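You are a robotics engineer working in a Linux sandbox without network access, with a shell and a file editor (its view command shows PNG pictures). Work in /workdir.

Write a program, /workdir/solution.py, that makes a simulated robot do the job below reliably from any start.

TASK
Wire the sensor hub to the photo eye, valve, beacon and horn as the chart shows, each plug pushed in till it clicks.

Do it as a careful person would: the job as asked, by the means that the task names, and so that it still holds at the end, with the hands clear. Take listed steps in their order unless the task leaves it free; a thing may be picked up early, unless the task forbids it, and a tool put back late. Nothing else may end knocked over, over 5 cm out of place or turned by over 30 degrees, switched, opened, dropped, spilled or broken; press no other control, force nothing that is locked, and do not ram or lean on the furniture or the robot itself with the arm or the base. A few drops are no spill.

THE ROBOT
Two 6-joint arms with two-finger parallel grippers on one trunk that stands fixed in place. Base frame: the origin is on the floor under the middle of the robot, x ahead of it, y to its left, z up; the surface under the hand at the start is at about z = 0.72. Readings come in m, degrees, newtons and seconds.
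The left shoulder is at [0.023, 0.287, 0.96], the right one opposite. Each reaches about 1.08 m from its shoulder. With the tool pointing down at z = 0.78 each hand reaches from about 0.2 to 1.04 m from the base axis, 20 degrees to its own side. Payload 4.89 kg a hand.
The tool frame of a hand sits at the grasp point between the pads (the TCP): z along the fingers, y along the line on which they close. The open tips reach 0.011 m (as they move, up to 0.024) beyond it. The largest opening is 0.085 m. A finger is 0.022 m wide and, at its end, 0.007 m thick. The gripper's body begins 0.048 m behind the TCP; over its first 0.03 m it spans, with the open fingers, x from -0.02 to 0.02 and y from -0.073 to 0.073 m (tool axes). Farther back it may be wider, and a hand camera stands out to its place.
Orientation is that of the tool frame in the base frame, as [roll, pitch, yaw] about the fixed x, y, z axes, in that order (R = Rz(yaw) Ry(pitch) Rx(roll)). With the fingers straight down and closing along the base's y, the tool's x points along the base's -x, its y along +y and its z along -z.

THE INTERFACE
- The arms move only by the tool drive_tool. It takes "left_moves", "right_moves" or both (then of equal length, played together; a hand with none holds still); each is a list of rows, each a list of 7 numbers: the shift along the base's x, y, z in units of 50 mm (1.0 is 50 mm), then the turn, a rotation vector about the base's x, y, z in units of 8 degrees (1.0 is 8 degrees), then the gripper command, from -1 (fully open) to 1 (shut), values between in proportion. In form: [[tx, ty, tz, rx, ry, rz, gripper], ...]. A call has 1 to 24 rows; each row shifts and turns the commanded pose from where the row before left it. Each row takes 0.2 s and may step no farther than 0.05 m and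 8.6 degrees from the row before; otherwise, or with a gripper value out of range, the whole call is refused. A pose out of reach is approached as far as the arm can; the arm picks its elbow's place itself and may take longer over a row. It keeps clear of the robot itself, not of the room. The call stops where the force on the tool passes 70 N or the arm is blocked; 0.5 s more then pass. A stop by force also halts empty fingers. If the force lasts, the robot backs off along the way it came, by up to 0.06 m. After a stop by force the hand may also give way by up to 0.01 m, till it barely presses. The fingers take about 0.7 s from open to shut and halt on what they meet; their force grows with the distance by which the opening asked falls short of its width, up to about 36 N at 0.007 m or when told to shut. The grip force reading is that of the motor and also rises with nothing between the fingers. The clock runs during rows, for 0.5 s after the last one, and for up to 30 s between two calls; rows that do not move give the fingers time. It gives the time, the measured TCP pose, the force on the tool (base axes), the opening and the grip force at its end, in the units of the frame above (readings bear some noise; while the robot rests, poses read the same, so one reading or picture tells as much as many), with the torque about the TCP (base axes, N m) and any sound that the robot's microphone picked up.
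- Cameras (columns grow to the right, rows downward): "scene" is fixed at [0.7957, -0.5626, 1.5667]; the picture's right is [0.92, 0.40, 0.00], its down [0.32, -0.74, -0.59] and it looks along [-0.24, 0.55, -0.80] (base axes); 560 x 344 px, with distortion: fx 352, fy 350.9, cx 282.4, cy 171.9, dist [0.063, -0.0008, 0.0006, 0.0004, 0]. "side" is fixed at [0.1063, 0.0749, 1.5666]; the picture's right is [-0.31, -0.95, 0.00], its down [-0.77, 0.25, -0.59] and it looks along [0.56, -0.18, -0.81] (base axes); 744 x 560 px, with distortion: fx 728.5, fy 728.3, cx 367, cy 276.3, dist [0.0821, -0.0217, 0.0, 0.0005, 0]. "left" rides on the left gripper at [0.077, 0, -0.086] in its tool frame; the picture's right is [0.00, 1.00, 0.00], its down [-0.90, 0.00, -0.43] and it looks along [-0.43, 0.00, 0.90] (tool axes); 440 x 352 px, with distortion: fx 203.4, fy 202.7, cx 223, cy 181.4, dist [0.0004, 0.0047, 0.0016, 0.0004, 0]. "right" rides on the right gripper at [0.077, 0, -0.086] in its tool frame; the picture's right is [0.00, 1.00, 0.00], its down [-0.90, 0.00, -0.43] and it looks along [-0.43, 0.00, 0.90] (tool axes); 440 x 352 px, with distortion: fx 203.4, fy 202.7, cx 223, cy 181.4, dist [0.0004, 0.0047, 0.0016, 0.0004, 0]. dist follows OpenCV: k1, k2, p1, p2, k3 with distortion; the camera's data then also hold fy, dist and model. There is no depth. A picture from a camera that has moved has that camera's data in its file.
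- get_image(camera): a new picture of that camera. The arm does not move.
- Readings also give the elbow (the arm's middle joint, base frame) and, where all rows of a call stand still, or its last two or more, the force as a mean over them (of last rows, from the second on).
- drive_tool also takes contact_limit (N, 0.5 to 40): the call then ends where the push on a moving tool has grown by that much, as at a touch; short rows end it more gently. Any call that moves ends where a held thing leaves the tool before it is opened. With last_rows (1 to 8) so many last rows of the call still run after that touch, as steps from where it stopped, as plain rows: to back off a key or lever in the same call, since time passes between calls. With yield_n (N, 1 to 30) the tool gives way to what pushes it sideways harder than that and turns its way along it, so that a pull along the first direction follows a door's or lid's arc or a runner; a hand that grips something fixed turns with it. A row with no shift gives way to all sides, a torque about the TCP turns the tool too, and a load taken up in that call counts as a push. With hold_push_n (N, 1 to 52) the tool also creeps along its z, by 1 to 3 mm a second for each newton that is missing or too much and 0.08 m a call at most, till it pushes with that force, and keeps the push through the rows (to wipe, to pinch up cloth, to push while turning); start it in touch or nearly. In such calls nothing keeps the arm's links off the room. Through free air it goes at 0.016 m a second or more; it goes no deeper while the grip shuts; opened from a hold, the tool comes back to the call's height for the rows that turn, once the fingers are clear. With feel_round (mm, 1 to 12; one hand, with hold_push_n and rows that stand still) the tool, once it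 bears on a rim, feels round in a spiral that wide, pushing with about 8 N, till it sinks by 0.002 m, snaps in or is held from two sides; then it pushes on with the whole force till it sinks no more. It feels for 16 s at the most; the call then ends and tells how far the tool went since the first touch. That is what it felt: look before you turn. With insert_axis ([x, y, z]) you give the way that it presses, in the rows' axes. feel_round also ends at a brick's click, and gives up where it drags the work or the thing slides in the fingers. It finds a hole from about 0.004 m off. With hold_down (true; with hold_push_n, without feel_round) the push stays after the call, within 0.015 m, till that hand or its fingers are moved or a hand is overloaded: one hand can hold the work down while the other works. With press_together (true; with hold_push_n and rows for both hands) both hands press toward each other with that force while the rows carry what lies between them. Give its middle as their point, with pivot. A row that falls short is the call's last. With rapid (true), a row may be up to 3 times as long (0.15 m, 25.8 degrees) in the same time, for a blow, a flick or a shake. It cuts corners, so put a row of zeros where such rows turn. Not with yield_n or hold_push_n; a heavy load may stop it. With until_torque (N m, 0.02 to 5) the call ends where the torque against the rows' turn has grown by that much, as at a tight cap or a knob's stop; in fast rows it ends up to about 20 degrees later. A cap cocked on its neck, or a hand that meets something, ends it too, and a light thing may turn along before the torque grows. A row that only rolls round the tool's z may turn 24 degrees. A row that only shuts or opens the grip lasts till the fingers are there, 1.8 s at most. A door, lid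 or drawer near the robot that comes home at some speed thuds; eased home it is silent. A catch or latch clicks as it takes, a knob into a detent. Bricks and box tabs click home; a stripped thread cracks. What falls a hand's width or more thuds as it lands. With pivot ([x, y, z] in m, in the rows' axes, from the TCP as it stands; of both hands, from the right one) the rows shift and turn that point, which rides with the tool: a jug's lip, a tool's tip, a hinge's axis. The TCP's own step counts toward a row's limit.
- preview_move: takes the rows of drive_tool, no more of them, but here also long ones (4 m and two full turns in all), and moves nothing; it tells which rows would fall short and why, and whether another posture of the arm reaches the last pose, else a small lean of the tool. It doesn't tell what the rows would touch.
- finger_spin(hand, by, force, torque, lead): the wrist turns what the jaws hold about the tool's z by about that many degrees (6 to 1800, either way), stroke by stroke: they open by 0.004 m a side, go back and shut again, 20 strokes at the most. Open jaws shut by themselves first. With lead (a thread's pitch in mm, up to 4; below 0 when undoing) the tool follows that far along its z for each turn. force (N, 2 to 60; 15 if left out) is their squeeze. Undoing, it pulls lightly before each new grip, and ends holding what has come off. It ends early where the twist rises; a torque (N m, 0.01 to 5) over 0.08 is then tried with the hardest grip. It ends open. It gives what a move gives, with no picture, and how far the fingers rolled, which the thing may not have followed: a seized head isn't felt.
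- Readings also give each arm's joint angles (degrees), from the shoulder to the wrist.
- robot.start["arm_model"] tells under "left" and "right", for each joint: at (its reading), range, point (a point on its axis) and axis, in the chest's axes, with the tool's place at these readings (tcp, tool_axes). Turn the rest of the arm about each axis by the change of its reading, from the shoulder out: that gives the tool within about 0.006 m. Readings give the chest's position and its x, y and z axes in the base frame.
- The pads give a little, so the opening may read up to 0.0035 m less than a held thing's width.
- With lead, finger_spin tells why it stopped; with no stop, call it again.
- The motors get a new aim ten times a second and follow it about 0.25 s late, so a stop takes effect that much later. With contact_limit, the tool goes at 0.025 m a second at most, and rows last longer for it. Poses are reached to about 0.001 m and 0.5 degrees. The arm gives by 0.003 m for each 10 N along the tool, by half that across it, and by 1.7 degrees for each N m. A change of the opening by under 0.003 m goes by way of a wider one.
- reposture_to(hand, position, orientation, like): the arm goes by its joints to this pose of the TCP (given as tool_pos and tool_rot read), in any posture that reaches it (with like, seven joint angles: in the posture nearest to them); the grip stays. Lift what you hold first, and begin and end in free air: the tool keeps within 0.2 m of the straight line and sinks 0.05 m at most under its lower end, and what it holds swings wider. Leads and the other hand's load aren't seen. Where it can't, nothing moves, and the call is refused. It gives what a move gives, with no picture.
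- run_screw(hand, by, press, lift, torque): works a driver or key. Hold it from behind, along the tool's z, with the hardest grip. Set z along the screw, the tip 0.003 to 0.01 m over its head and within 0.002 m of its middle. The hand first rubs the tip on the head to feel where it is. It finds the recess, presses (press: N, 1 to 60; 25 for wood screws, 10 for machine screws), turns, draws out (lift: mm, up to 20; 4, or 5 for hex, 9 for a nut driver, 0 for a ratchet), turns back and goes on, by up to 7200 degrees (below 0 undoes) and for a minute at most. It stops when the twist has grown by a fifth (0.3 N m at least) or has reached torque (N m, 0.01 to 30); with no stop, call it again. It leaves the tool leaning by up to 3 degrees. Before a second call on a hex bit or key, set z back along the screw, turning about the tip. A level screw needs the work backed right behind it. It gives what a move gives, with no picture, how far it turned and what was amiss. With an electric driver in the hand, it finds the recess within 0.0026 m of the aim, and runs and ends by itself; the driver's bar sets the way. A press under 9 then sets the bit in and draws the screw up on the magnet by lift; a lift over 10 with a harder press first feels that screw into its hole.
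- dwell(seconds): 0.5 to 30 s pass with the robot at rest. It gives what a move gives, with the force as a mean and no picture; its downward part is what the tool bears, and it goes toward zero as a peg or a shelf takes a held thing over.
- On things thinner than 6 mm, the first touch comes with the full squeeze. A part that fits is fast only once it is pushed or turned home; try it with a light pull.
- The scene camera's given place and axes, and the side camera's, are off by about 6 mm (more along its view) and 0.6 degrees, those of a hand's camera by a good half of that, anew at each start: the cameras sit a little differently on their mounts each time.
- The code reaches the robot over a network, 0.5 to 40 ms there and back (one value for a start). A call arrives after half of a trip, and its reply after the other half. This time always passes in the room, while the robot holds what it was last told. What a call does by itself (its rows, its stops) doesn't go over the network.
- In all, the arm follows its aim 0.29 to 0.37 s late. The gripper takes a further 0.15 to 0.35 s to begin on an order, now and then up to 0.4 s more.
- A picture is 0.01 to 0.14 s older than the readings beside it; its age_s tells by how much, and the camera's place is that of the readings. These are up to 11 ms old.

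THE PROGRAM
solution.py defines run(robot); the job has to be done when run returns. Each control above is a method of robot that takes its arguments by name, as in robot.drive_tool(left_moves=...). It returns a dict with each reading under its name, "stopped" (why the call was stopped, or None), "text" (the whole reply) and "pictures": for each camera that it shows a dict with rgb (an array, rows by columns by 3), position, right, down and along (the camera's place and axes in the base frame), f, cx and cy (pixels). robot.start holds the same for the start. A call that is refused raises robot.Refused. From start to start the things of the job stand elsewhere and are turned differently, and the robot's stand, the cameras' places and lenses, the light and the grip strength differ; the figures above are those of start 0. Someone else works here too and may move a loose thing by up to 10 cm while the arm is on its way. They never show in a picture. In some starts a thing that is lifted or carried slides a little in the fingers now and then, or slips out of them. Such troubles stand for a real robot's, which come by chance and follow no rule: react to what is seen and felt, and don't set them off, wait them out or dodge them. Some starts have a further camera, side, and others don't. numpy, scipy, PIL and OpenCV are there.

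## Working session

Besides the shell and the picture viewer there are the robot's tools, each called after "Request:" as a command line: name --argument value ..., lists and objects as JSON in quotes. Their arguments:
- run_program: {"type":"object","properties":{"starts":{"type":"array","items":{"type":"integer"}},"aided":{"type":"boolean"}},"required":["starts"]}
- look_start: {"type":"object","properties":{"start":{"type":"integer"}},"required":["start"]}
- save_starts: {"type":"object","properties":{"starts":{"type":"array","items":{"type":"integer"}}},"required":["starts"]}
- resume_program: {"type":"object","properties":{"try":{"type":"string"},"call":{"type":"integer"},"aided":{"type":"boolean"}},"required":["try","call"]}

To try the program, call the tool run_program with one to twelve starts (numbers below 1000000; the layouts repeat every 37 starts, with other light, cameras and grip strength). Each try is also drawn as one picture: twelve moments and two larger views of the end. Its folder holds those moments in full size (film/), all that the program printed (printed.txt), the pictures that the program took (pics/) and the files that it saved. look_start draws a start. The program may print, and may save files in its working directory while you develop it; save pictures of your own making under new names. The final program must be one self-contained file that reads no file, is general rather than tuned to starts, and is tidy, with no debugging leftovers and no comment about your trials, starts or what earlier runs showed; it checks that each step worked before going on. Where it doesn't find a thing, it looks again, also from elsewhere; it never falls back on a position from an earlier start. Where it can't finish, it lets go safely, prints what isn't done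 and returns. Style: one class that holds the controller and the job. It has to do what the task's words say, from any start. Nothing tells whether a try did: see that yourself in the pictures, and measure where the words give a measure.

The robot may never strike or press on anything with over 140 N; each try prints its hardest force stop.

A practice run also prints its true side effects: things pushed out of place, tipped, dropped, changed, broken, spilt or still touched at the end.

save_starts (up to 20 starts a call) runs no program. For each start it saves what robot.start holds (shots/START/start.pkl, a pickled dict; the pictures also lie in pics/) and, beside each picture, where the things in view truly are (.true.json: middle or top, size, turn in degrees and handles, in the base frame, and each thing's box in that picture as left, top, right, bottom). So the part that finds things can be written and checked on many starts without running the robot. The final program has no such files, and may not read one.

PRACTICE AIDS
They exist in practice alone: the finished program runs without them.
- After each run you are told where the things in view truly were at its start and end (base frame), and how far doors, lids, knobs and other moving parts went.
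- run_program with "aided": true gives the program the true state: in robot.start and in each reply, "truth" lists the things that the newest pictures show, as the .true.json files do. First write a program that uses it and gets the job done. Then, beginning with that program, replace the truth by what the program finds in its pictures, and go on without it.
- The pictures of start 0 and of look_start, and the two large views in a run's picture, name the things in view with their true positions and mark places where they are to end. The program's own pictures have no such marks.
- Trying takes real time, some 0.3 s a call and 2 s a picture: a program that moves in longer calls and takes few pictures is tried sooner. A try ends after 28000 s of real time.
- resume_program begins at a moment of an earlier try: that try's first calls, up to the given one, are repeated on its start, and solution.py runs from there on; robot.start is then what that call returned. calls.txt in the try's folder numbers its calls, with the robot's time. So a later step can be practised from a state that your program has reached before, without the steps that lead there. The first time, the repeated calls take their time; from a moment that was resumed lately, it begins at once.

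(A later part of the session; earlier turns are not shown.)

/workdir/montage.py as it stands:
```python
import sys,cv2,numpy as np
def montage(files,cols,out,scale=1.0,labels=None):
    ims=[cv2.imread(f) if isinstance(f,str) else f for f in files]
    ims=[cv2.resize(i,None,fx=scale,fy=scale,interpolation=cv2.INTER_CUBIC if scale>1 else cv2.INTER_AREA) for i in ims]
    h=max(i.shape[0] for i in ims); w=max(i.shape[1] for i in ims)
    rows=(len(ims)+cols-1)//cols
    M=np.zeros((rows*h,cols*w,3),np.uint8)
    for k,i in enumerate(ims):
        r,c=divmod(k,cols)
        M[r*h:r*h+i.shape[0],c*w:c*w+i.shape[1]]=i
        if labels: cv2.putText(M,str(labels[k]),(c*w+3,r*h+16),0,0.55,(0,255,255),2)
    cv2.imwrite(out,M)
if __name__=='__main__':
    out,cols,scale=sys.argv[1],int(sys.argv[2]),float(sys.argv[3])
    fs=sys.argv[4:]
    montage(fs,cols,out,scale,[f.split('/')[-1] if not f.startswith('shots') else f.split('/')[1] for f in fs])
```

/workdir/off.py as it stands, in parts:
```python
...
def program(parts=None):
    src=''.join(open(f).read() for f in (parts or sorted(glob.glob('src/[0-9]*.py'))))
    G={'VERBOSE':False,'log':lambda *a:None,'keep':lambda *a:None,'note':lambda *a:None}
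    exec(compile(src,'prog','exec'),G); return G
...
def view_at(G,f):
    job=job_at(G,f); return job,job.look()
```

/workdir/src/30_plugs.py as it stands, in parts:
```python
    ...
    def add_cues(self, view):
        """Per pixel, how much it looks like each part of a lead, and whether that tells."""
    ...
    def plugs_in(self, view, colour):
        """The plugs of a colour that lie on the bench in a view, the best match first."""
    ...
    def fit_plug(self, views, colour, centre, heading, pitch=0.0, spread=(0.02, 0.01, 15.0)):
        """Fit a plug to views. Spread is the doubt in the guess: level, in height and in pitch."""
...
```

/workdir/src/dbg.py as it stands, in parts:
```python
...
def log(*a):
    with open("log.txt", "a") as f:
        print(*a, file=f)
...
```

```bash
cd /workdir && cat src/50_act.py src/60_job.py; cat ev.sh vw.py off.py show.py t_dims.py
```

```text
    # ---------------------------------------------------------------- handling

    def let_go(self, opening):
        """Ease off, open the fingers and lift them clear."""
        place, axes = self.pose()
        if np.linalg.norm(self.force()) > 3:
            self.move(place, axes)
        self.set_opening(opening)
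        self.follow([(place - 0.02 * axes[:, 2], axes),
                     (np.append((place - 0.02 * axes[:, 2])[:2], max(place[2] + 0.02, 0.12)), axes)])

    def come_down(self, grip, heading, roll, opening, beyond):
        """Lower the open fingers to a grip, feeling the way; returns how far they stay short."""
        self.set_opening(opening)
        free = grip.place - 0.02 * grip.axes[:, 2]
        low = self.clearance(free, grip.axes, opening) > 0.012 and self.gap(self.pose()[0][None] * [1, 1, 0]) > 0.029
        self.travel(free + 0.035 * UP, heading, grip.lean, roll, over=0.09 if low else 0.125)
        if not self.move(free, grip.axes, contact_limit=5, pace=0.01):
            self.move(grip.place + beyond * grip.axes[:, 2], grip.axes, contact_limit=3, pace=0.003)
        return (grip.place - self.pose()[0]) @ grip.axes[:, 2]

    def take_plug(self, plug, grip):
        """Grip a plug; returns its offset and lean in the hand, or None."""
        short = self.come_down(grip, plug.heading, grip.roll, PLUG_OPENING, 0.0)
        place, axes = self.pose()
        offset = (plug.centre - place) @ axes * [1, 0, 1]
        log("take", round(short * 1000, 1), offset * 1000, grip.lean, grip.roll)  #DBG
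        if offset[2] < FINGER_REACH - 0.001:
            self.set_opening(0.0)
            if 0.0115 < self.width() < 0.016:
                place, axes = self.pose()
                axis = plug.axis @ axes
                return SimpleNamespace(colour=plug.colour, offset=(plug.centre - place) @ axes * [1, 0, 1],
                                       lean=np.degrees(np.arctan2(axis[2], -axis[0])))
        self.bad_grips.append((plug.centre, "plug"))
        self.let_go(PLUG_OPENING)
        return None

    def held_plug(self, hold):
        """The plug in the hand, fitted to a new view."""
        view = self.look()
        self.add_cues(view)
        place, axes = self.pose()
        axis = axes @ direction(180, hold.lean)
        plug = self.fit_plug([view], hold.colour, place + axes @ hold.offset, bearing(axis),
                             np.degrees(np.arcsin(axis[2])), spread=(0.002, 0.002, 3))
        log("held", ((plug.centre - place) @ axes - hold.offset) * 1000, (plug.axis - axis) @ axes, round(plug.match, 2))  #DBG
        return plug

    def carry(self, hold, socket):
        """Bring the held plug before its socket; returns the pose that seats it, or None."""
        seat = self.seat_pose(socket, hold.offset, hold.lean)
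        if seat is None:
            return None
        place, axes = self.pose()
        backward = -direction(self.heading())
        nose = place + axes @ hold.offset - np.outer([0.0, BODY_HALF, PIN_END], backward)
        back = next((step for step in (0.0, 0.015, 0.03) if self.gap(nose + step * backward) > 0.012), 0.045)
        high = 0.09
        poses = [(place + 0.004 * UP + back * backward, axes),
                 (np.append((place + back * backward)[:2], high), axes)]
        if self.follow(poses, contact_limit=6, pace=0.02):
            return None
        if self.travel(seat.place - 0.04 * INWARD + 0.02 * UP, 90, hold.lean, seat.roll, over=high,
                       contact_limit=6):
            return None
        if self.move(seat.place - 0.019 * INWARD, seat.axes, contact_limit=6, pace=0.01, rest=2):
            return None
        return seat if self.width() > 0.0115 else None

    def push_home(self, seat):
        """Push the plug into the socket before it; returns whether it clicked."""
        self.sounds = ""
        self.move(seat.place + 0.004 * INWARD, seat.axes, contact_limit=20, pace=0.002)
        if "snap" not in self.sounds:
            place, axes = self.pose()
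            self.move(place - 0.002 * INWARD, axes)
            self.drive([(np.zeros(3), np.zeros(3))] * 10, hold_push_n=20, feel_round=6,
                       insert_axis=(self.axes @ INWARD).tolist())
            self.aim[self.hand] = self.measured(self.hand)
        log("pushed", (self.pose()[0] - seat.place) * 1000, self.sounds)  #DBG
        return "snap" in self.sounds and "pop" not in self.sounds

    def put_down(self, hold):
        """Lay the held plug on the bench in front of the devices."""
        place, axes = self.pose()
        if self.width() > 0.003:
            if place[1] > -0.09:
                self.move(place - 0.02 * INWARD, axes, contact_limit=8, pace=0.01)
                self.move(np.array([place[0], -0.1, place[2] + 0.01]), axes, contact_limit=8, pace=0.02)
            place, axes = self.pose()
            place[2] -= self.tip_height(place, axes, PLUG_OPENING) - 0.002
            self.move(place, axes, contact_limit=3, pace=0.005)
        self.let_go(PLUG_OPENING)

    def plug_in(self, plug, grip, socket):
        """Take a plug and seat it; returns whether it clicked."""
        hold = self.take_plug(plug, grip)
        if hold is None:
            return False
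        self.held_plug(hold)  #DBG
        seat = self.carry(hold, socket)
        if seat and self.held_plug(hold).match > 0.2 and self.push_home(seat):
            self.let_go(PLUG_OPENING)
            self.wired.add(socket)
            return True
        self.put_down(hold)
        return False

    def draw_out(self, plug, socket, views, others):
        """Move a plug that can't be gripped where it lies into the open, by its cable."""
        cables = self.plan_of(views, "cable", 0.003)
        path = self.trace(cables, plug)
        room = self.room_beside(cables, path, others)
        grip = self.cable_grip(path, cables, room)
        if grip is None:
            return False
        for centre, heading in self.free_places(plug, path[-1], room, socket):
            swing = wrap(heading - grip.along)
            axes = turn("z", swing) @ grip.axes
            goal = centre * [1, 1, 0] - grip.lever * direction(heading) + turn("z", swing) @ (grip.place - grip.spot)
            stroke = 0.4 * grip.lever * direction(heading)
            turned = self.unwrapped(goal, grip.heading + swing) - self.unwrapped(grip.place, grip.heading)
            if (abs(turned) < 150 and self.arm_margin(goal + stroke + 0.1 * UP, axes) > 0.005
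                    and min(self.clearance(goal + step, axes, CABLE_OPENING) for step in (0, stroke)) > 0.004):
                break
        else:
            return False
        note("draw", cables=cables, path=path, grip=grip, centre=centre, heading=heading, goal=goal)  #DBG
        log("draw_out", grip.spot * 1000, round(grip.heading), grip.lean, round(grip.lever * 1000), "to", centre * 1000, round(heading))  #DBG
        self.bad_grips.append((grip.spot, "cable"))
        if self.come_down(grip, grip.heading, 0, CABLE_OPENING, 0.0015) < 0.004:
            self.set_opening(0.0)
        if not 0.002 < self.width() < 0.0075:
            self.let_go(CABLE_OPENING)
            return False
        place = self.pose()[0] + 0.006 * UP
        backward = -direction(grip.along)
        back = 0.0
        while back < 0.05 and self.clearance(place + (back + 0.01) * backward, grip.axes, CABLE_OPENING) > 0.003:
            back += 0.01
        poses = [(place, grip.axes), (place + back * backward, grip.axes)]
        high = grip.place[2] + np.clip(0.02 + 0.5 * grip.lever, 0.045, 0.1)
        start, end = (np.append(point[:2], high) for point in (poses[1][0], goal + stroke))
        if min(self.clearance(start + part * (end - start), turn("z", part * swing) @ grip.axes, CABLE_OPENING)
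               for part in np.linspace(0, 1, 12)) < 0.003:
            start[2] = end[2] = high = 0.125
        stopped = (self.follow(poses + [(start, grip.axes)], contact_limit=5, pace=0.02)
                   or self.travel(end, grip.heading + swing, grip.lean, over=high, contact_limit=5)
                   or self.move(goal + 0.004 * UP, axes, contact_limit=4, pace=0.01))
        self.let_go(CABLE_OPENING)
        return not stopped

    # ----------------------------------------------------------------- the job

    def find_row(self):
        """Set the bench frame on the row of devices; returns whether it was found."""
        _, origin, heading = max((self.row_in(picture) for picture in self.robot.start["pictures"].values()),
                                 key=lambda match: match[0])
        if origin is None:
            return False
        self.origin, self.axes = origin, turn("z", heading)
        self.hand = "left"
        self.park()
        self.hand = "right"
        return self.measure_row()

    def unseated(self):
        """The sockets, thought wired, in which a close look shows no plug pushed home."""
        views = [self.look_at(np.array([x, -SEATED, SOCKET_HEIGHT]), 90, 70, 0.21) for x in (0.2, 0.0, -0.2)]
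        for view in views:
            self.add_cues(view)
        loose = set()
        for colour, sockets in CHART.items():
            for socket in self.wired.intersection(sockets):
                centre = self.sockets[socket] - SEATED * INWARD
                view = min(views, key=lambda view: abs(view.position[0] - centre[0]))
                plug = self.fit_plug([view], colour, centre, 90, spread=(0.005, 0.0003, 1))
                log("seated", socket, (plug.centre - centre) * 1000, round(plug.heading), round(plug.match, 2))  #DBG
                if plug.match < 0.3 or np.linalg.norm(plug.centre - centre) > 0.004:
                    loose.add(socket)
        return loose

    def attend(self, plug, socket, others, views):
        """Seat a plug, or else bring it where it can be taken."""
        log("TASK", plug.colour, socket, plug.centre * 1000)  #DBG
        seen, close = self.inspect(plug)
        if seen is None:
            self.setbacks[socket] += 1
            return
        grip = None if self.covered(seen, close) else self.plug_grip(seen, socket, others)
        if not (self.plug_in(seen, grip, socket) if grip else self.draw_out(seen, socket, views + close, others)):
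            self.setbacks[socket] += 1
            log("SETBACK", socket)  #DBG
        elif not grip:
            self.setbacks[socket] += 0.25

    def work(self):
        if not self.find_row():
            print("Not done: the hub and its sockets were not found.")
            return
        self.set_opening(PLUG_OPENING)
        for _ in range(24):
            if len(self.wired) == len(SOCKETS):
                self.wired -= self.unseated()
                if len(self.wired) == len(SOCKETS):
                    break
            for thorough in (False, True):
                views, loose = self.survey(thorough)
                task = self.next_task(loose)
                if task:
                    self.attend(*task, views)
                    break
            else:
                break
        self.park()
        missing = [name for name in SOCKETS if name not in self.wired]
        print(f"Not done: no plug in {', '.join(missing)}." if missing else "All eight plugs clicked home.")
        summary(self)  #DBG


def run(robot):
    Wiring(robot).work()
#!/bin/bash
# events of a run, with the last view number
awk '/^VIEW/{v=$2;next} /^drive/{ if ($0 ~ /stopped|heard|it sank|felt/) print "      " substr($0,1,150); next} /^(fit|match|survey)/{next} {print "v" v, $0}' /workdir/runs/$1/log.txt | cut -c1-170 | grep -v "${2:-zzzz}"
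import pickle, numpy as np, cv2, sys
from types import SimpleNamespace
from montage import montage
def loadview(f):
    return SimpleNamespace(**pickle.load(open(f,'rb')))
if __name__=='__main__':
    out,cols,scale=sys.argv[1],int(sys.argv[2]),float(sys.argv[3])
    fs=sys.argv[4:]
    montage([loadview(f).rgb[...,::-1].copy() for f in fs],cols,out,scale,[f.split('/')[-2][4:]+'/'+f.split('/')[-1][4:7] for f in fs])
"""offline access to the program's class"""
import pickle, numpy as np, cv2, glob, re, builtins
from types import SimpleNamespace
def program(parts=None):
    src=''.join(open(f).read() for f in (parts or sorted(glob.glob('src/[0-9]*.py'))))
    G={'VERBOSE':False,'log':lambda *a:None,'keep':lambda *a:None,'note':lambda *a:None}
    exec(compile(src,'prog','exec'),G); return G
def job_at(G,f):
    d=pickle.load(open(f,'rb')); st=d['state']
    s=int(re.search(r'start(\d+)',f).group(1))%37
    start=pickle.load(open(f'shots/{s}/start.pkl','rb'))
    rob=SimpleNamespace(start=start,get_image=lambda camera:{'pictures':{camera:d['picture']}})
    job=G['Wiring'](rob); job.origin=st['origin']; job.axes=st['axes']; job.mount=st['mount']; job.sockets=st['sockets']; job.readings.update(st['readings'])
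    if 'wired' in st: job.wired=set(st['wired'])
    return job
def view_at(G,f):
    job=job_at(G,f); return job,job.look()
import numpy as np, cv2
def crop(G,v,p,size=0.045,out=240):
    u=G['project'](v,p.centre); r=size*v.lens[0,0]/np.linalg.norm(p.centre-v.position)
    g=np.stack(np.meshgrid(np.linspace(u[0]-r,u[0]+r,out),np.linspace(u[1]-r,u[1]+r,out)),-1).astype(np.float32)
    rgb=cv2.remap(v.rgb,g,None,cv2.INTER_CUBIC)
    cue=(np.dstack([v.cues[p.colour],v.cues['boot'],v.cues['cable']])*255).astype(np.uint8)
    cue=cv2.remap(cue,g,None,cv2.INTER_NEAREST)
    cov=G['plug_cover'](v.position,G['rays_of'](v,g.reshape(-1,2)),p.centre,p.axis,1e-5)
    for c,col in zip(cov,((255,0,0),(0,255,255),(255,0,255),(0,255,0))):
        m=(c.reshape(out,out)>0.5).astype(np.uint8); e=m-cv2.erode(m,np.ones((3,3),np.uint8))
        rgb[e>0]=(rgb[e>0]*0.4+np.array(col)*0.6); cue[e>0]=(255,255,255)
    return np.vstack([rgb,cue])[...,::-1].copy()
from off import *
import sys
from scipy.optimize import least_squares
np.set_printoptions(precision=2,suppress=True,linewidth=200)
G=program(); G['log']=lambda *a:None
# flat-lying plugs seen in several calibration/survey views of run 008
sets=[]
for s in (1,2,3,4,14,19,20,35):
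    j2=job_at(G,f'runs/008_start{s}/view008.pkl'); vs=[]
    for k in range(1,12):
        job=job_at(G,f'runs/008_start{s}/view{k:03d}.pkl'); j2.readings=job.readings; j2.robot=job.robot; v=j2.look(); j2.add_cues(v); vs.append(v)
    for c in G['CHART']:
        P=[(p,v) for v in vs for p in j2.plugs_in(v,c) if p.match>0.75]
        for side in (-1,1):
            Q=[(p,v) for p,v in P if p.centre[0]*side>0 and np.linalg.norm(p.centre-v.position)<0.26 and all(30<u<m-30 for u,m in zip(G['project'](v,p.centre),(440,352)))]
            if len(Q)>=2: sets.append((s,c,j2,Q))
def go():
    R=[]
    for s,c,j,Q in sets:
        p=j.fit_plug([v for _,v in Q],c,Q[0][0].centre,Q[0][0].heading); R.append((p.centre[2]*1000,p.pitch,p.match))
    return np.array(R)
R=go()
for (s,c,j,Q),r in zip(sets,R): print(s,c,len(Q),Q[0][0].centre[:2]*1000,r)
print('base',np.median(R,axis=0))
for name,vals in (('BODY_HALF',(0.0115,0.0125,0.013)),('BOOT_END',(-0.022,-0.024)),('PLUG_RADIUS',(0.0067,0.0073)),('CABLE_RADIUS',(0.0028,)),('BOOT_RADII',((0.003,0.005),(0.0035,0.006)))):
    old=G[name]
    for v in vals: G[name]=v; R=go(); print(name,v,np.median(R,axis=0),R[:,2].mean().round(4))
    G[name]=old
print(go()[:,2].mean())
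```

View /workdir/start0/pics/000_side.png

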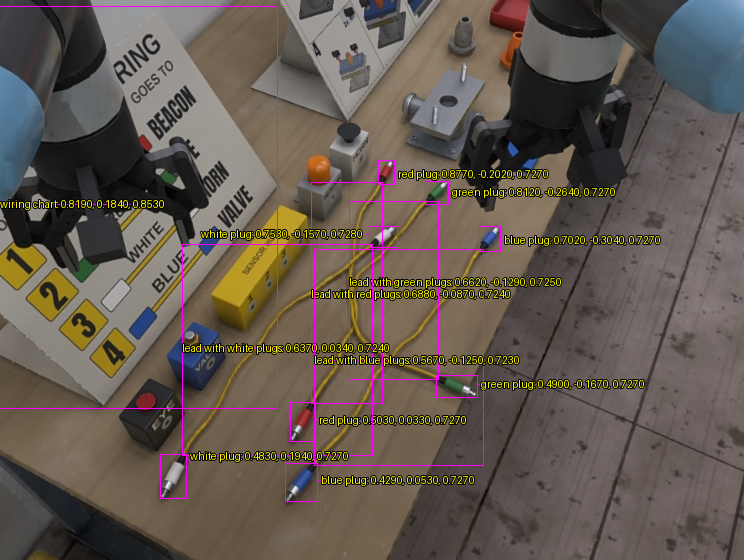

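```bash
cd /workdir && ls runs | tail -20; ./ev.sh 009_start2 | head -120
```

```text
003_start0
004_start0
005_start0
006_start0
007_start0
008_start1
008_start12
008_start14
008_start19
008_start2
008_start20
008_start24
008_start3
008_start31
008_start35
008_start4
008_start8
009_start2
009_start32
v8 TASK red beacon [239.2  -6.7   7. ]
v13 TASK red port 1 [-200.8  -16.9    7. ]
v15 inspect red [-201.   -17.7    7.6] 182.2 6.3 0.85 [-200.6  -17.7    7.2]
v15 draw_out [-116.1  -20.4    0. ] 176 0 85 to [-250. -100.    7.] -161
      drive 60.9 [-116.2  -19.9   25.9] [-0.1 -0.8 -0.7] 0.0141 stopped in row 8 (right hand): the force on the tool changed by as muc 
      drive 74.5 [-171.5  -73.7   38.2] [1.1 0.5 1.8] 0.0037 stopped in row 7 (right hand): the force on the tool changed by as muc 
v15 SETBACK port 1
v17 TASK white horn [ 282.7 -144.3    7. ]
v19 inspect white [ 283.3 -144.2    7.8] 352.4 -0.6 0.91 [ 283.3 -144.2    8.7]
v19 take -0.3 [-0.7  0.  17.5] 2.43742167938464 0
v20 held [-0.2 -0.4  0.1] [ 0. -0.  0.] 0.0
v21 held [0.1 4.5 3.6] [0.  0.2 0.1] 0.1
v21 SETBACK horn
v23 TASK red port 1 [-254.8  -92.     7. ]
v25 inspect red [-255.5  -92.7    7.6] 199.5 4.4 0.88 [-255.1  -92.6    7.3]
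v25 take -0.1 [-0.4 -0.  18.4] 7.381244712114705 0
v26 held [-3.2  1.3  5. ] [ 0. -0.  0.] 0.8
v27 held [-1.   0.8  3.3] [0. 0. 0.] 0.84
      drive 159.3 [-62.5 -20.7  49.3] [ -1.6 -15.5   7.2] 0.014  ['heard: snap']
v27 pushed [ 0.4 -0.4  1. ] heard: snap
v29 TASK red beacon [230.1 -24.9   7. ]
v31 inspect red [232.6 -22.9   7.1] 47.1 4.0 0.89 [232.4 -23.1   6.9]
v31 draw_out [206.8 -50.6   0. ] 45 8 38 to [240. -80.   7.] 23
      drive 184.2 [204.6 -53.4  25.4] [ 0.1 -0.1  0.2] 0.0138 stopped in row 7 (right hand): the force on the tool changed by as muc 
v33 TASK red beacon [238.6 -77.6   7. ]
v35 inspect red [239.6 -76.9   6.5] 36.5 3.6 0.94 [239.4 -77.    6.7]
v35 take 0.9 [ 0.9 -0.  20.4] 6.597920042261329 0
v36 held [ 1.2 -0.3 -1.9] [ 0. -0.  0.] 0.79
v37 held [-3.4  0.4  3.5] [-0.  0. -0.] 0.91
      drive 234.3 [156.9 -20.7  51.3] [ -1.  -16.9   4. ] 0.0145  ['heard: snap']
v37 pushed [ 0.4 -1.7  1.2] heard: snap
v39 TASK white port 3 [-114.4 -110.5    7. ]
v44 TASK blue valve [-265.7 -152.1    7. ]
v47 inspect blue [-265.9 -152.6    7.8] 181.3 7.6 0.9 [-265.4 -152.6    7.6]
v47 take -0.5 [ 0.4  0.  18.4] 10.57396398202976 0
v48 held [-3.   1.4  4.8] [ 0. -0.  0.] 0.89
v49 held [-1.6  0.9  3.6] [-0.  0. -0.] 0.94
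      drive 298.4 [-161.5  -28.3   48. ] [ 0.5 -1.9  0.1] 0.0141 stopped in row 10 (right hand): the force on the tool changed by as mu 
      drive 305.8 [-159.4  -21.5   54.3] [ 0.5 -0.8  0.2] 0.0141 stopped in row 10 (right hand): it sank and bears again, or is held fr ['the right tool wen
v49 pushed [ 0.6 -2.   5.9] 
      drive 306.9 [-159.4  -24.    54.8] [-0.5 -6.2  1.3] 0.0141 stopped in row 2 (right hand): the force on the tool changed by as muc 
      drive 313.1 [-159.9  -97.3   29.9] [-0.1  0.7  0.7] 0.0141 stopped in row 8 (right hand): the force on the tool changed by as muc 
v49 SETBACK valve
v51 TASK blue port 4 [ 197.6 -164.6    7. ]
v53 inspect blue [ 198.1 -164.4    7.4] 20.7 3.1 0.88 [ 197.9 -164.4    7.5]
      drive 333.6 [ 195.3 -164.6   28.8] [-0.7  0.1  1.2] 0.0221 stopped in row 7 (right hand): the force on the tool changed by as muc 
v53 take 3.1 [-0.4 -0.  21.5] 6.0703146474769385 0
v54 held [ 2.6 -0.8 -2.8] [0.  0.1 0. ] 0.68
v55 held [-1.9  0.4  3.2] [-0. -0. -0.] 0.95
      drive 351.3 [ 63.5 -29.1  52.2] [ 0.  -2.   3.4] 0.0137 stopped in row 10 (right hand): the force on the tool changed by as mu 
      drive 356.3 [ 63.  -19.9  54.5] [ 0.9 -2.   0. ] 0.0137 stopped in row 10 (right hand): it sank and bears again, or is held fr ['the right tool went s
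v55 pushed [-0.1  0.   2.6] heard: snap
v57 TASK blue valve [-240.7 -116.8    7. ]
v59 inspect blue [-241.3 -116.4    7.6] 141.6 6.6 0.83 [-241.  -116.6    6.8]
v59 take 1.5 [-1.9  0.  20.4] 9.551905762432963 0
v60 held [0.5 1.1 0.5] [ 0.  -0.   0.1] 0.93
v61 held [-2.7 -0.1  3.7] [-0. -0. -0.] 0.94
      drive 391.8 [-160.5  -31.9   51. ] [ 0.8 -2.2  0.7] 0.0146 stopped in row 10 (right hand): the force on the tool changed by as mu 
      drive 400.7 [-159.7  -22.    57.6] [ 0.9 -1.8  0.5] 0.014 stopped in row 10 (right hand): it sank and bears again, or is held fr ['the right tool went
v61 pushed [ 0.3 -0.   7.3] 
      drive 401.7 [-159.6  -24.    57.9] [-0.5 -6.   3.1] 0.014 stopped in row 2 (right hand): the force on the tool changed by as muc 
      drive 402.9 [-159.6  -25.6   58.1] [ 0.  -8.3  4.5] 0.0143 stopped in row 1 (right hand): the force on the tool changed by as muc 
      drive 403.9 [-159.6  -25.6   58.2] [ 0.1 -2.1  0.9] 0.0143 stopped in row 2 (right hand): the force on the tool changed by as muc 
v61 SETBACK valve
v63 TASK blue valve [-158.3  -22.3    7. ]
v65 inspect blue [-158.9  -27.7   22.7] 92.3 17.7 0.89 [-158.9  -29.3   21.8]
v65 take 1.6 [-0.2  0.  19.4] 25.694393211722574 0
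v66 held [-0.6  0.7  2.1] [-0.  0. -0.] 0.0
v67 held [-2.   0.3  4.6] [-0.  0. -0.] 0.84
      drive 438.8 [-159.4  -28.7   50.2] [-0.2  4.5  1.7] 0.0142 stopped in row 10 (right hand): the force on the tool changed by as mu 
      drive 443.9 [-159.6  -21.7   52.6] [ 0.9 -1.1  0.8] 0.0142 stopped in row 10 (right hand): it sank and bears again, or is held fr ['the right tool wen
v67 pushed [0.4 0.7 3.3] heard: snap
v69 TASK white port 3 [-112.5 -110.8    7. ]
v74 TASK green eye [-276.2 -201.3    7. ]
v76 inspect green [-276.8 -201.2    7.5] 178.7 6.6 0.9 [-276.3 -201.2    7.2]
v76 take -0.6 [-0.5  0.  18.4] 9.569563473192922 0
v77 held [-2.5  1.2  4.4] [ 0.  -0.   0.1] 0.9
v78 held [-2.1  0.3  4.3] [0. 0. 0.] 0.95
      drive 502.6 [-249.8  -29.6   48.3] [ 0.2 -1.9 -0.4] 0.0144 stopped in row 10 (right hand): the force on the tool changed by as mu 
      drive 510.1 [-249.8  -21.6   53.6] [ 0.6 -1.6  0. ] 0.0144 stopped in row 10 (right hand): it sank and bears again, or is held fr ['the right tool wen
v78 pushed [ 0.3 -1.2  5.2] 
      drive 511.1 [-249.5  -23.4   54.1] [-0.5 -6.9  2.2] 0.0144 stopped in row 2 (right hand): the force on the tool changed by as muc 
      drive 512.2 [-249.6  -25.2   54.3] [-0.2 -6.   3.4] 0.0144 stopped in row 1 (right hand): the force on the tool changed by as muc 
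      drive 513.2 [-249.6  -25.2   54.2] [0.9 0.1 0.7] 0.0144 stopped in row 2 (right hand): the force on the tool changed by as muc 
v78 SETBACK eye
v80 TASK green port 2 [  97.3 -215.2    7. ]
v82 inspect green [  97.9 -214.9    6.8] 356.2 2.9 0.9 [  97.7 -214.9    6.8]
v82 take -0.2 [ 1.1 -0.  18.9] 5.927649357583926 0
v83 held [ 2.9 -0.  -3.7] [0.  0.  0.1] 0.76
v84 held [-1.5  0.7  2.2] [ 0. -0.  0.] 0.95
      drive 553.3 [-20.7 -20.6  49.9] [-0.6 -2.2 -0.8] 0.0144 stopped in row 12 (right hand): the force on the tool changed by as mu ['heard: snap']
v84 pushed [ 0.2 -1.3  1.1] heard: snap
v86 TASK green eye [-246.4  -20.7    7. ]
v88 inspect green [-243.2  -27.    21.9] 102.6 15.2 0.89 [-242.9  -28.1   21.6]
v88 take 0.4 [ 0.7 -0.  18.2] 23.190755253752478 0
v89 held [-1.2  0.7  2.2] [-0.  -0.  -0.1] 0.96
v90 held [-1.1  0.7  2.5] [-0.  -0.  -0.1] 0.96
      drive 589.5 [-249.8  -22.    48.6] [  2.6 -16.6   0. ] 0.0142  ['heard: snap']
v90 pushed [ 0.3 -1.   0.5] heard: snap
v92 TASK white horn [ 313.4 -106.7    7. ]
v95 inspect white [ 313.7 -106.     8.8] 27.2 5.2 0.87 [ 313.6 -106.     8.9]
v95 draw_out [ 280.  -123.3    0. ] 27 0 38 to [260. -90.   7.] 26
      drive 617.8 [ 281.4 -123.3   24. ] [-0.4 -0.1  0.6] 0.0136 stopped in row 8 (right hand): the force on the tool changed by as muc 
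v97 TASK white horn [258.4 -91.5   7. ]
v99 inspect white [258.8 -91.6   8. ] 25.2 1.2 0.92 [258.6 -91.8   8.6]
v99 take -0.1 [ 0.4  0.  17.7] 4.226112840980204 0
v100 held [ 2.3 -0.6 -2.2] [0. 0. 0.] 0.36
v101 held [1.  4.9 5. ] [0.1 0.3 0.2] 0.11
v101 SETBACK horn
v103 TASK white port 3 [-114.9 -119.     7. ]
v108 TASK white port 3 [-115.8 -119.3    7. ]
v113 TASK white horn [ 313.1 -105.4    7. ]
v116 inspect white [ 314.  -105.9    7.7] 27.3 4.7 0.88 [ 313.9 -106.     7.8]
v116 draw_out [ 269.2 -129.1    0. ] 27 0 50 to [260. -90.   7.] 27
      drive 736.2 [ 269.3 -128.9   23.9] [0.5 0.8 0.5] 0.0136 stopped in row 8 (right hand): the force on the tool changed by as muc 
v118 TASK white horn [259.4 -92.1   7. ]
v120 inspect white [259.7 -92.2   7.1] 26.1 1.1 0.93 [259.6 -92.2   8. ]
v120 take 0.4 [-1.  -0.  18.8] 4.139472408169337 0
v121 held [ 1.8 -0.1 -2.4] [0. 0. 0.] 0.43
v122 held [0.5 8.5 5.1] [0.1 0.4 0.3] 0.0
```

```bash
cd /workdir && python vw.py /tmp/a.png 3 1.2 runs/009_start2/view03{8,9}.pkl runs/009_start2/view04{0,1,2,3}.pkl; ./ev.sh 009_start32 | grep -v held | head -90
```

```text
v8 TASK white horn [155.2 -55.6   7. ]
v13 TASK white port 3 [-284.5 -104.8    7. ]
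v15 inspect white [-284.9 -105.5    8. ] 187.2 6.7 0.91 [-284.4 -105.4    8. ]
v15 take 0.1 [ 0.2  0.  18.6] 9.738490842408648 0
      drive 88.9 [ 19.4 -99.9  28.3] [-0.8  0.3  1.9] 0.0143 stopped in row 7 (right hand): the force on the tool changed by as muc 
v17 SETBACK port 3
v19 TASK white port 3 [ -50.2 -110.8    7. ]
v24 TASK red port 1 [-155.5 -138.2    7. ]
v26 inspect red [-156.6 -138.2    7.1] 184.4 7.3 0.89 [-156.3 -138.1    7.3]
v26 take 0.1 [-0.1 -0.  19.6] 10.313074009045497 0
      drive 144.5 [-62.2 -29.9  49.9] [ 0.3 -2.8 -0.1] 0.0143 stopped in row 9 (right hand): the force on the tool changed by as muc 
v28 pushed [ 0.7 -2.8  6.3] 
      drive 152.8 [-62.3 -25.5  56.1] [ 0.  -8.1  2.2] 0.0143 stopped in row 2 (right hand): the force on the tool changed by as muc 
      drive 158.6 [-61.8 -97.5  38.3] [-0.1  0.2  0.9] 0.0143 stopped in row 8 (right hand): the force on the tool changed by as muc 
v28 SETBACK port 1
v30 TASK red beacon [ 281.8 -116.4    7. ]
v35 TASK white horn [281.1 -13.7   7. ]
v37 inspect white [281.3 -12.2   9.4] 59.4 9.9 0.9 [280.7 -13.5   9. ]
v37 draw_out [261.5 -44.2   0. ] 58 8 38 to [220. -80.   7.] 40
      drive 202.8 [260.4 -46.1  25.8] [-0.4 -0.1  0. ] 0.014 stopped in row 8 (right hand): the force on the tool changed by as muc 
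v39 TASK red beacon [ 284.9 -118.1    7. ]
v42 inspect red [ 285.7 -117.6    7.1] 21.9 5.6 0.94 [ 285.2 -117.8    6.9]
v42 take -0.4 [ 0.3  0.  18.9] 8.560040364827348 0
      drive 259.6 [157.  -22.6  50.4] [ 0.7 -2.7  2.2] 0.0146 stopped in row 12 (right hand): the force on the tool changed by as mu ['heard: snap']
v44 pushed [ 0.2 -2.9  1.7] heard: snap
v46 TASK red port 1 [-116.5  -82.1    7. ]
v49 inspect red [-116.4  -81.3    7.3] 121.7 -0.8 0.7 [-116.6  -81.     7.1]
v49 draw_out [ -88.8 -120.4    0. ] 133 0 48 to [-80. -80.   7.] 134
      drive 289.1 [ -88.9 -120.9   24.5] [-0.1 -0.4  0.2] 0.0138 stopped in row 8 (right hand): the force on the tool changed by as muc 
v51 TASK red port 1 [-73.4 -76.5   7. ]
v53 inspect red [-72.9 -76.1   8.6] 121.0 -0.9 0.68 [-73.1 -75.8   7.5]
v53 draw_out [ -21.2 -158.7    0. ] 136 0 98 to [-20. -80.   7.] 120
      drive 323.6 [ -21.7 -159.2   24.5] [ 0.2 -0.4  0.3] 0.0137 stopped in row 8 (right hand): the force on the tool changed by as muc 
v55 TASK red port 1 [-24.5 -89.8   7. ]
v57 inspect red [-25.3 -88.6   6.9] 108.3 2.6 0.83 [-25.1 -88.6   6.6]
v57 take -0.1 [-0.1 -0.  18.7] 5.626061084379586 0
      drive 373.7 [-62.9 -21.2  49.1] [ 2.1 -2.8  0.8] 0.0145 stopped in row 12 (right hand): the force on the tool changed by as mu ['heard: snap']
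v59 pushed [ 0.2 -1.2  0.4] heard: snap
v61 TASK blue valve [-278.2 -165.1    7.1]
v63 inspect blue [-280.1 -164.6    6.6] 166.9 7.8 0.88 [-279.5 -164.7    6.6]
v63 take -0.4 [-0.1  0.  19.7] 10.795082105738585 0
      drive 414.9 [-160.2  -30.2   50.7] [ 0.8 -3.5  1.9] 0.0147 stopped in row 10 (right hand): the force on the tool changed by as mu 
v65 pushed [ 0.3 -2.4  5.8] 
      drive 423.5 [-159.9  -25.8   56.4] [ 0.1 -9.1  4.7] 0.0147 stopped in row 2 (right hand): the force on the tool changed by as muc 
      drive 429.6 [-159.7  -96.3   31. ] [ 0.4 -0.7  1.6] 0.0147 stopped in row 8 (right hand): the force on the tool changed by as muc 
v65 SETBACK valve
v67 TASK blue port 4 [ 171.2 -216.     7. ]
v69 inspect blue [ 171.5 -215.8    7.2] 12.8 6.7 0.92 [ 171.1 -215.9    6.7]
      drive 450.0 [ 167.8 -216.5   30.3] [ 0.1 -0.1  0.9] 0.0216 stopped in row 7 (right hand): the force on the tool changed by as muc 
v69 take 4.0 [ 0.2 -0.  23.4] 9.713950755047893 0
v69 SETBACK port 4
v71 TASK blue valve [-174.2  -93.4    7. ]
v73 inspect blue [-174.5  -92.     6.7] 98.5 5.5 0.84 [-174.3  -92.1    6.5]
v73 take -0.2 [ 0.6 -0.  19.4] 8.457737017706428 0
      drive 484.7 [-159.5  -26.4   50.6] [-0.   4.1  2.8] 0.014 stopped in row 10 (right hand): the force on the tool changed by as mu 
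v75 pushed [ 1.2 -1.3  5. ] 
      drive 498.3 [-158.9  -21.    54.4] [-0.9  0.1 -0.1] 0.014 stopped in row 2 (right hand): the force on the tool changed by as muc 
      drive 499.3 [-159.   -20.8   54.6] [-0.2 -0.8  0.5] 0.014 stopped in row 1 (right hand): the force on the tool changed by as muc 
      drive 500.3 [-159.   -20.8   54.6] [ 1.1 -1.3  0.5] 0.014 stopped in row 2 (right hand): the force on the tool changed by as muc 
v75 SETBACK valve
v77 TASK blue port 4 [ 171.5 -215.9    7. ]
v79 inspect blue [ 171.9 -216.2    8. ] 12.8 6.6 0.91 [ 171.3 -216.4    7.2]
v79 draw_out [ 124.8 -223.9    0. ] 10 0 48 to [ 170. -180.    7.] 9
      drive 523.4 [ 124.3 -223.4   24.4] [-0.5  0.2  0.1] 0.0139 stopped in row 8 (right hand): the force on the tool changed by as muc 
v81 TASK blue port 4 [ 171.2 -180.9    7. ]
v83 inspect blue [ 171.8 -181.     7.6] 7.0 5.5 0.94 [ 171.4 -181.1    7.2]
v83 take 0.1 [ 0.   0.  18.7] 8.543677033579279 0
      drive 577.3 [ 62.8 -31.2  49.4] [-0.2 -2.9  0.7] 0.0147 stopped in row 9 (right hand): the force on the tool changed by as muc 
v85 pushed [ 1.  -1.3  4.6] heard: snap
v87 TASK blue valve [-159.1  -12.3    7. ]
v89 inspect blue [-159.6  -24.1   29.3] 91.6 6.8 0.9 [-159.6  -25.7   28. ]
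v89 take -0.5 [-0.5  0.  17.3] 14.815292645286455 0
      drive 609.5 [-159.   -30.9   46.2] [ 0.7 -6.1  1.5] 0.0142 stopped in row 1 (right hand): the force on the tool changed by as muc 
v90 SETBACK valve
v92 TASK green eye [-174.5 -227.     7. ]
v94 inspect green [-175.1 -226.8    6.6] 170.4 6.0 0.91 [-174.7 -226.8    6.9]
v94 take -0.2 [ 0.2 -0.  19.6] 8.995571500215009 0
      drive 656.5 [-249.5  -21.3   51.4] [ 0.  -2.4  2.3] 0.0144 stopped in row 12 (right hand): the force on the tool changed by as mu ['heard: snap']
v96 pushed [ 0.7 -1.5  1.9] heard: snap
v98 TASK green port 2 [  89.7 -215.8    7. ]
v100 inspect green [  89.7 -215.6    6.6] 356.8 3.6 0.94 [  89.3 -215.7    6.5]
v100 take -0.4 [-0.7  0.  18.9] 6.568434122239744 0
      drive 696.9 [-20.6 -23.5  49.6] [ 0.2 -2.1  2.1] 0.0141 stopped in row 12 (right hand): the force on the tool changed by as mu ['heard: snap']
v102 pushed [ 0.3 -2.9  0.4] heard: snap
v104 TASK white port 3 [ -82.7 -100.7    7. ]
v109 TASK white horn [319.3 -45.9   7. ]
v111 inspect white [320.9 -45.3   8.9] 40.8 11.6 0.8 [319.9 -46.1   7.9]
v111 draw_out [290.2 -71.1   0. ] 40 8 40 to [260. -80.   7.] 28
      drive 738.8 [287.9 -72.9  25.7] [ 0.3 -0.8 -0.2] 0.0136 stopped in row 8 (right hand): the force on the tool changed by as muc 
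v113 TASK white horn [259.4 -76.1   7. ]
```

View /tmp/a.png

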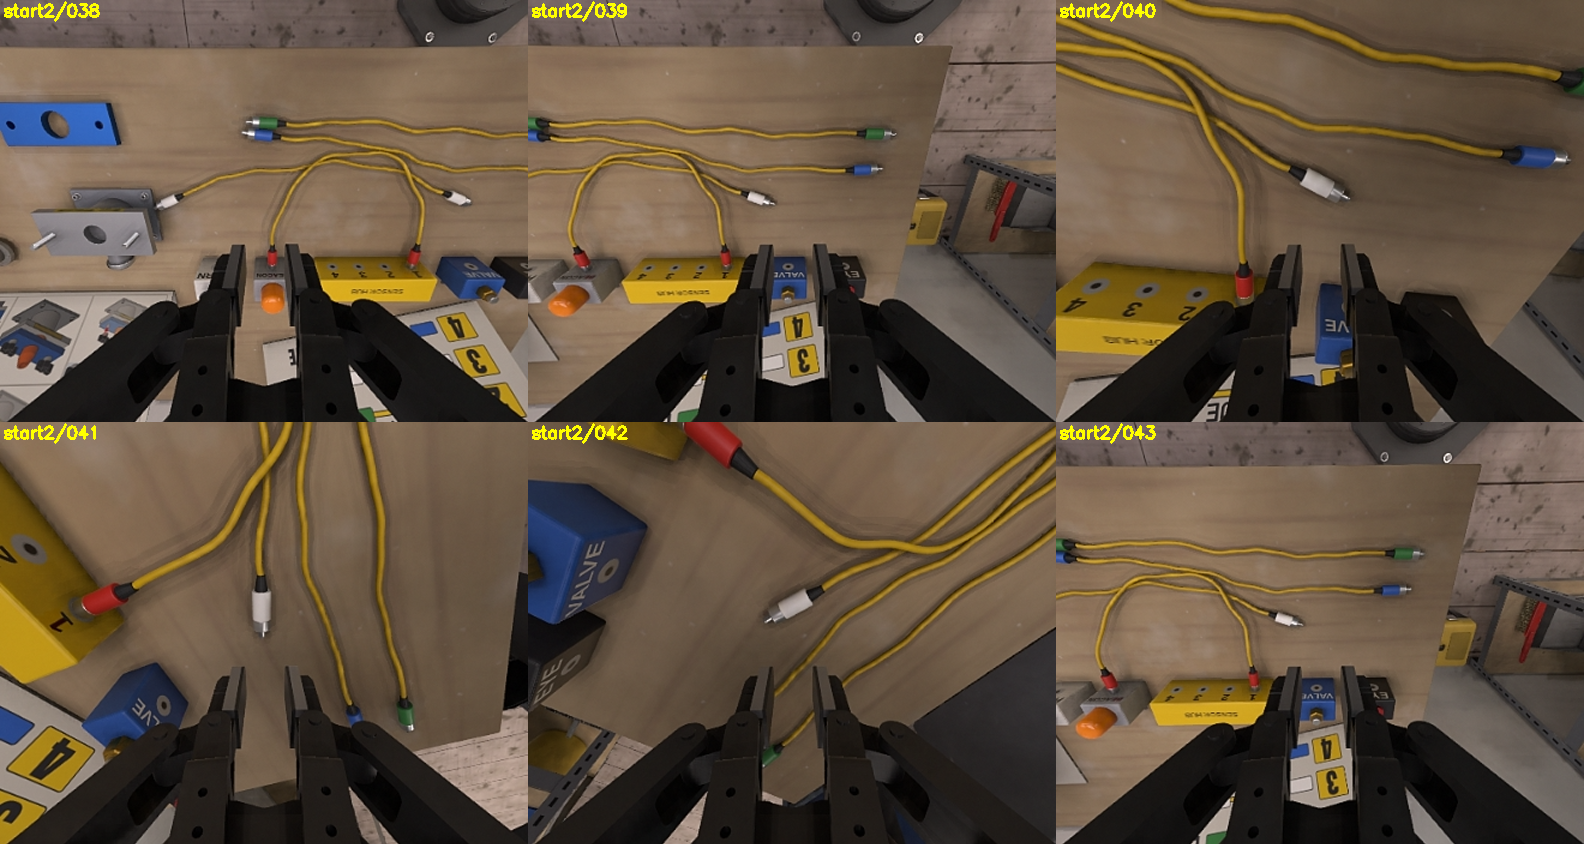

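```bash
cd /workdir && cat > t_one.py <<'EOF'
from off import *
import sys
np.set_printoptions(precision=1,suppress=True,linewidth=200)
G=program()
run,col=sys.argv[1],sys.argv[2]
for k in sys.argv[3:]:
    job,v=view_at(G,f'runs/{run}/view{int(k):03d}.pkl'); job.add_cues(v)
    print(k,[(p.centre*1000,round(p.heading),round(p.match,2)) for p in job.plugs_in(v,col)])
EOF
python t_one.py 009_start2 white 40 41 42 70 71 72; python t_one.py 009_start2 red 9 10 11;  python t_one.py 009_start32 white 9 10 11 20 21 22;  python t_one.py 009_start32 red 31 32 33; python vw.py /tmp/a.png 3 1.2 runs/009_start32/view04{7,8,9}.pkl runs/009_start32/view0{52,53,68}.pkl
```

```text
40 [(array([-113.8, -109.7,    7.1]), 158, 0.87)]
41 [(array([-113.9, -110.2,    7.1]), 159, 0.87)]
42 [(array([-113.7, -110.7,    6.9]), 160, 0.9)]
70 [(array([-112.6, -110.2,    7.1]), 157, 0.85)]
71 [(array([-112.5, -110.6,    7.1]), 158, 0.89)]
72 [(array([-112.3, -111.4,    6.9]), 160, 0.89)]
9 [(array([240.9,  -7. ,   7.1]), 3, 0.86)]
10 [(array([240.9,  -7. ,   6.8]), 1, 0.84)]
11 [(array([241.2,  -6.7,   7. ]), 2, 0.83)]
9 [(array([156.1, -56. ,   6.9]), 7, 0.95)]
10 [(array([156. , -56.6,   6.8]), 6, 0.93)]
11 [(array([155.7, -57.5,   6.7]), 4, 0.86)]
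20 [(array([ -49.3, -109.8,    6.9]), 125, 0.81), (array([275.1, -20. ,   7. ]), 46, 0.75), (array([270.4, -44.2,   6.9]), 299, 0.44)]
21 [(array([ -49.5, -110.2,    7.2]), 127, 0.89)]
22 [(array([ -49.8, -110.3,    7.2]), 128, 0.9), (array([-359.5, -158.6,    7. ]), 276, 0.47)]
31 [(array([ 282.5, -116.1,    6.9]), 5, 0.94)]
32 [(array([ 282.5, -116.3,    7. ]), 5, 0.95)]
33 [(array([ 282.3, -116.5,    7. ]), 4, 0.91)]
```

View /tmp/a.png

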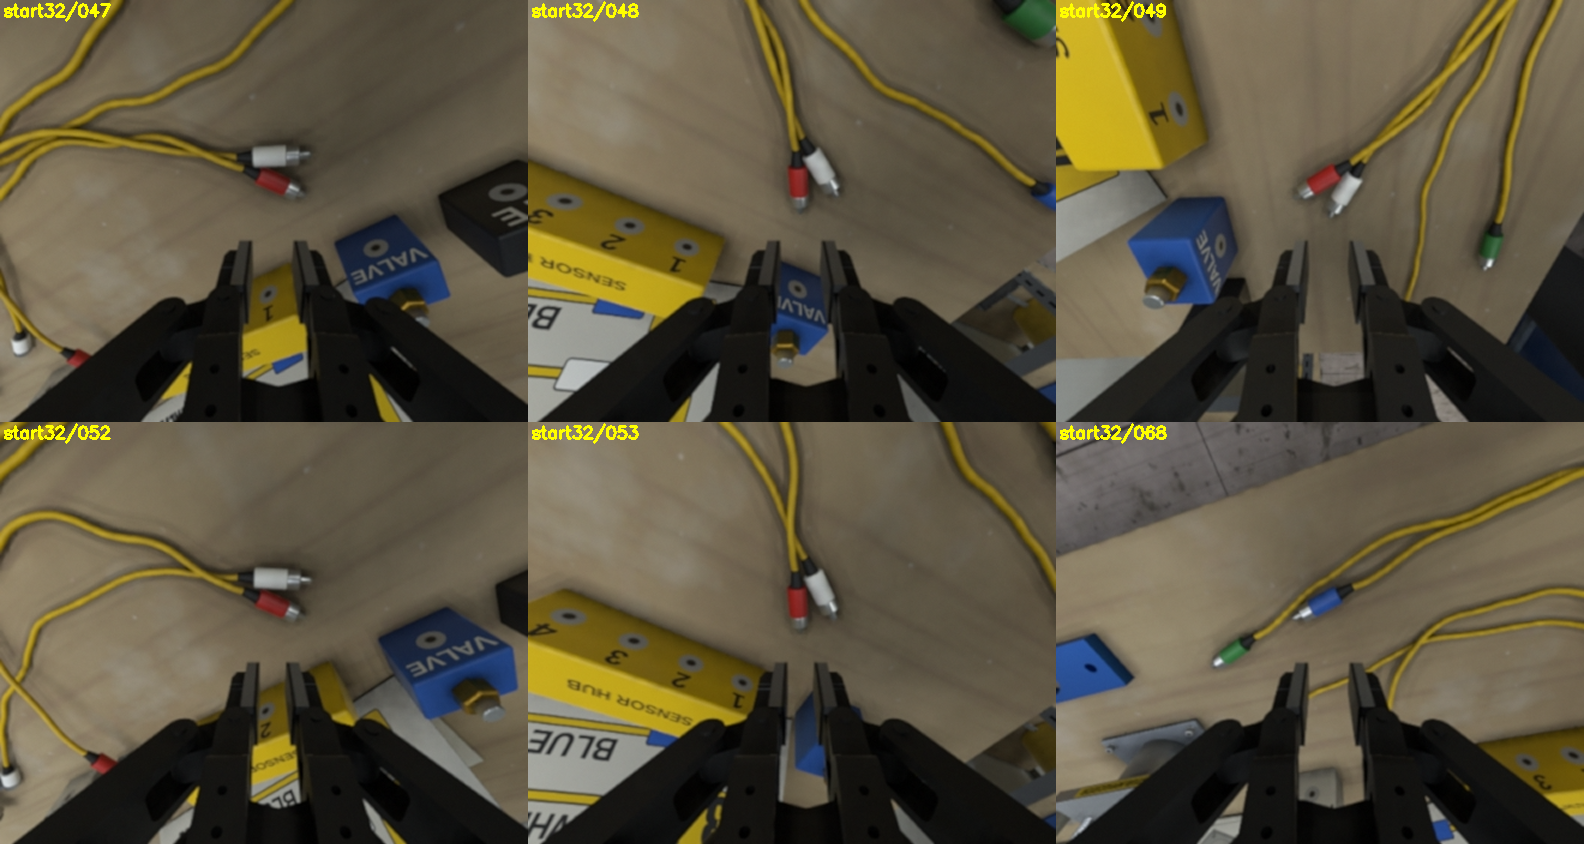

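```bash
cd /workdir && cat > t_pitch.py <<'EOF'
from off import *
import sys,re
np.set_printoptions(precision=1,suppress=True,linewidth=200)
def cases(G,runs):
    out=[]
    for run in runs:
        k=0
        for line in open(f'runs/{run}/log.txt'):
            if line.startswith('VIEW'): k=int(line.split()[1])
            if line.startswith('inspect'):
                m=re.match(r'inspect (\w+) \[(.*?)\] (\S+) (\S+) (\S+)',line)
                c=np.array(m.group(2).split(),float)/1000
                if c[2]>0.012: continue
                vs=[]
                for kk in (k-1,k):
                    job,v=view_at(G,f'runs/{run}/view{kk:03d}.pkl'); job.add_cues(v); vs.append(v)
                out.append((run,k,m.group(1),c,float(m.group(3)),job,vs))
    return out
def go(C):
    return np.array([(p.centre[2]*1000,p.pitch,p.match) for p in (job.fit_plug(vs,col,c,h) for run,k,col,c,h,job,vs in C)])
if __name__=='__main__':
    G=program(); C=cases(G,sys.argv[1:])
    R=go(C)
    for c,r in zip(C,R): print(c[:3],r)
    print(np.median(R,axis=0),R.std(axis=0))
    for v in (0.0124,0.0128):
        G['BODY_HALF']=v; R=go(C); print(v,np.median(R,axis=0),R.std(axis=0))
EOF
python t_pitch.py 009_start2 009_start32
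```

```text
('009_start2', 15, 'red') [7.6 2.8 0.9]
('009_start2', 19, 'white') [ 7.7 -0.3  0.9]
('009_start2', 25, 'red') [7.6 2.2 0.9]
('009_start2', 31, 'red') [7.2 2.2 0.9]
('009_start2', 35, 'red') [6.4 1.7 0.9]
('009_start2', 47, 'blue') [7.8 4.8 0.9]
('009_start2', 53, 'blue') [7.3 2.6 0.9]
('009_start2', 59, 'blue') [7.6 4.7 0.8]
('009_start2', 76, 'green') [7.5 4.6 0.9]
('009_start2', 82, 'green') [6.7 2.5 0.9]
('009_start2', 95, 'white') [8.3 3.6 0.9]
('009_start2', 99, 'white') [8.1 1.1 0.9]
('009_start2', 116, 'white') [7.6 4.  0.9]
('009_start2', 120, 'white') [7.2 1.1 0.9]
('009_start2', 127, 'white') [7.7 0.6 0.9]
('009_start2', 134, 'white') [8.6 2.8 0.9]
('009_start2', 138, 'white') [8.3 1.4 0.9]
('009_start32', 15, 'white') [8.2 4.4 0.9]
('009_start32', 26, 'red') [7.1 5.5 0.9]
('009_start32', 37, 'white') [9.4 6.4 0.9]
('009_start32', 42, 'red') [5.9 3.6 0.9]
('009_start32', 49, 'red') [6.9 0.  0.7]
('009_start32', 53, 'red') [ 8.4 -2.6  0.7]
('009_start32', 57, 'red') [6.9 0.1 0.8]
('009_start32', 63, 'blue') [7.1 6.7 0.9]
('009_start32', 69, 'blue') [7.2 5.7 0.9]
('009_start32', 73, 'blue') [6.6 4.3 0.8]
('009_start32', 79, 'blue') [8.  5.  0.9]
('009_start32', 83, 'blue') [7.6 4.7 0.9]
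('009_start32', 94, 'green') [6.7 4.3 0.9]
('009_start32', 100, 'green') [6.6 2.3 0.9]
('009_start32', 111, 'white') [8.4 5.4 0.8]
('009_start32', 115, 'white') [8.3 3.8 0.9]
('009_start32', 121, 'blue') [7.5 5.9 0.9]
('009_start32', 127, 'white') [8.3 5.1 0.9]
('009_start32', 134, 'white') [7.8 2.8 0.9]
[7.6 3.6 0.9] [0.7 2.1 0.1]
0.0124 [7.3 0.8 0.9] [0.8 2.3 0.1]
0.0128 [ 6.9 -2.1  0.9] [0.9 2.9 0.1]
```

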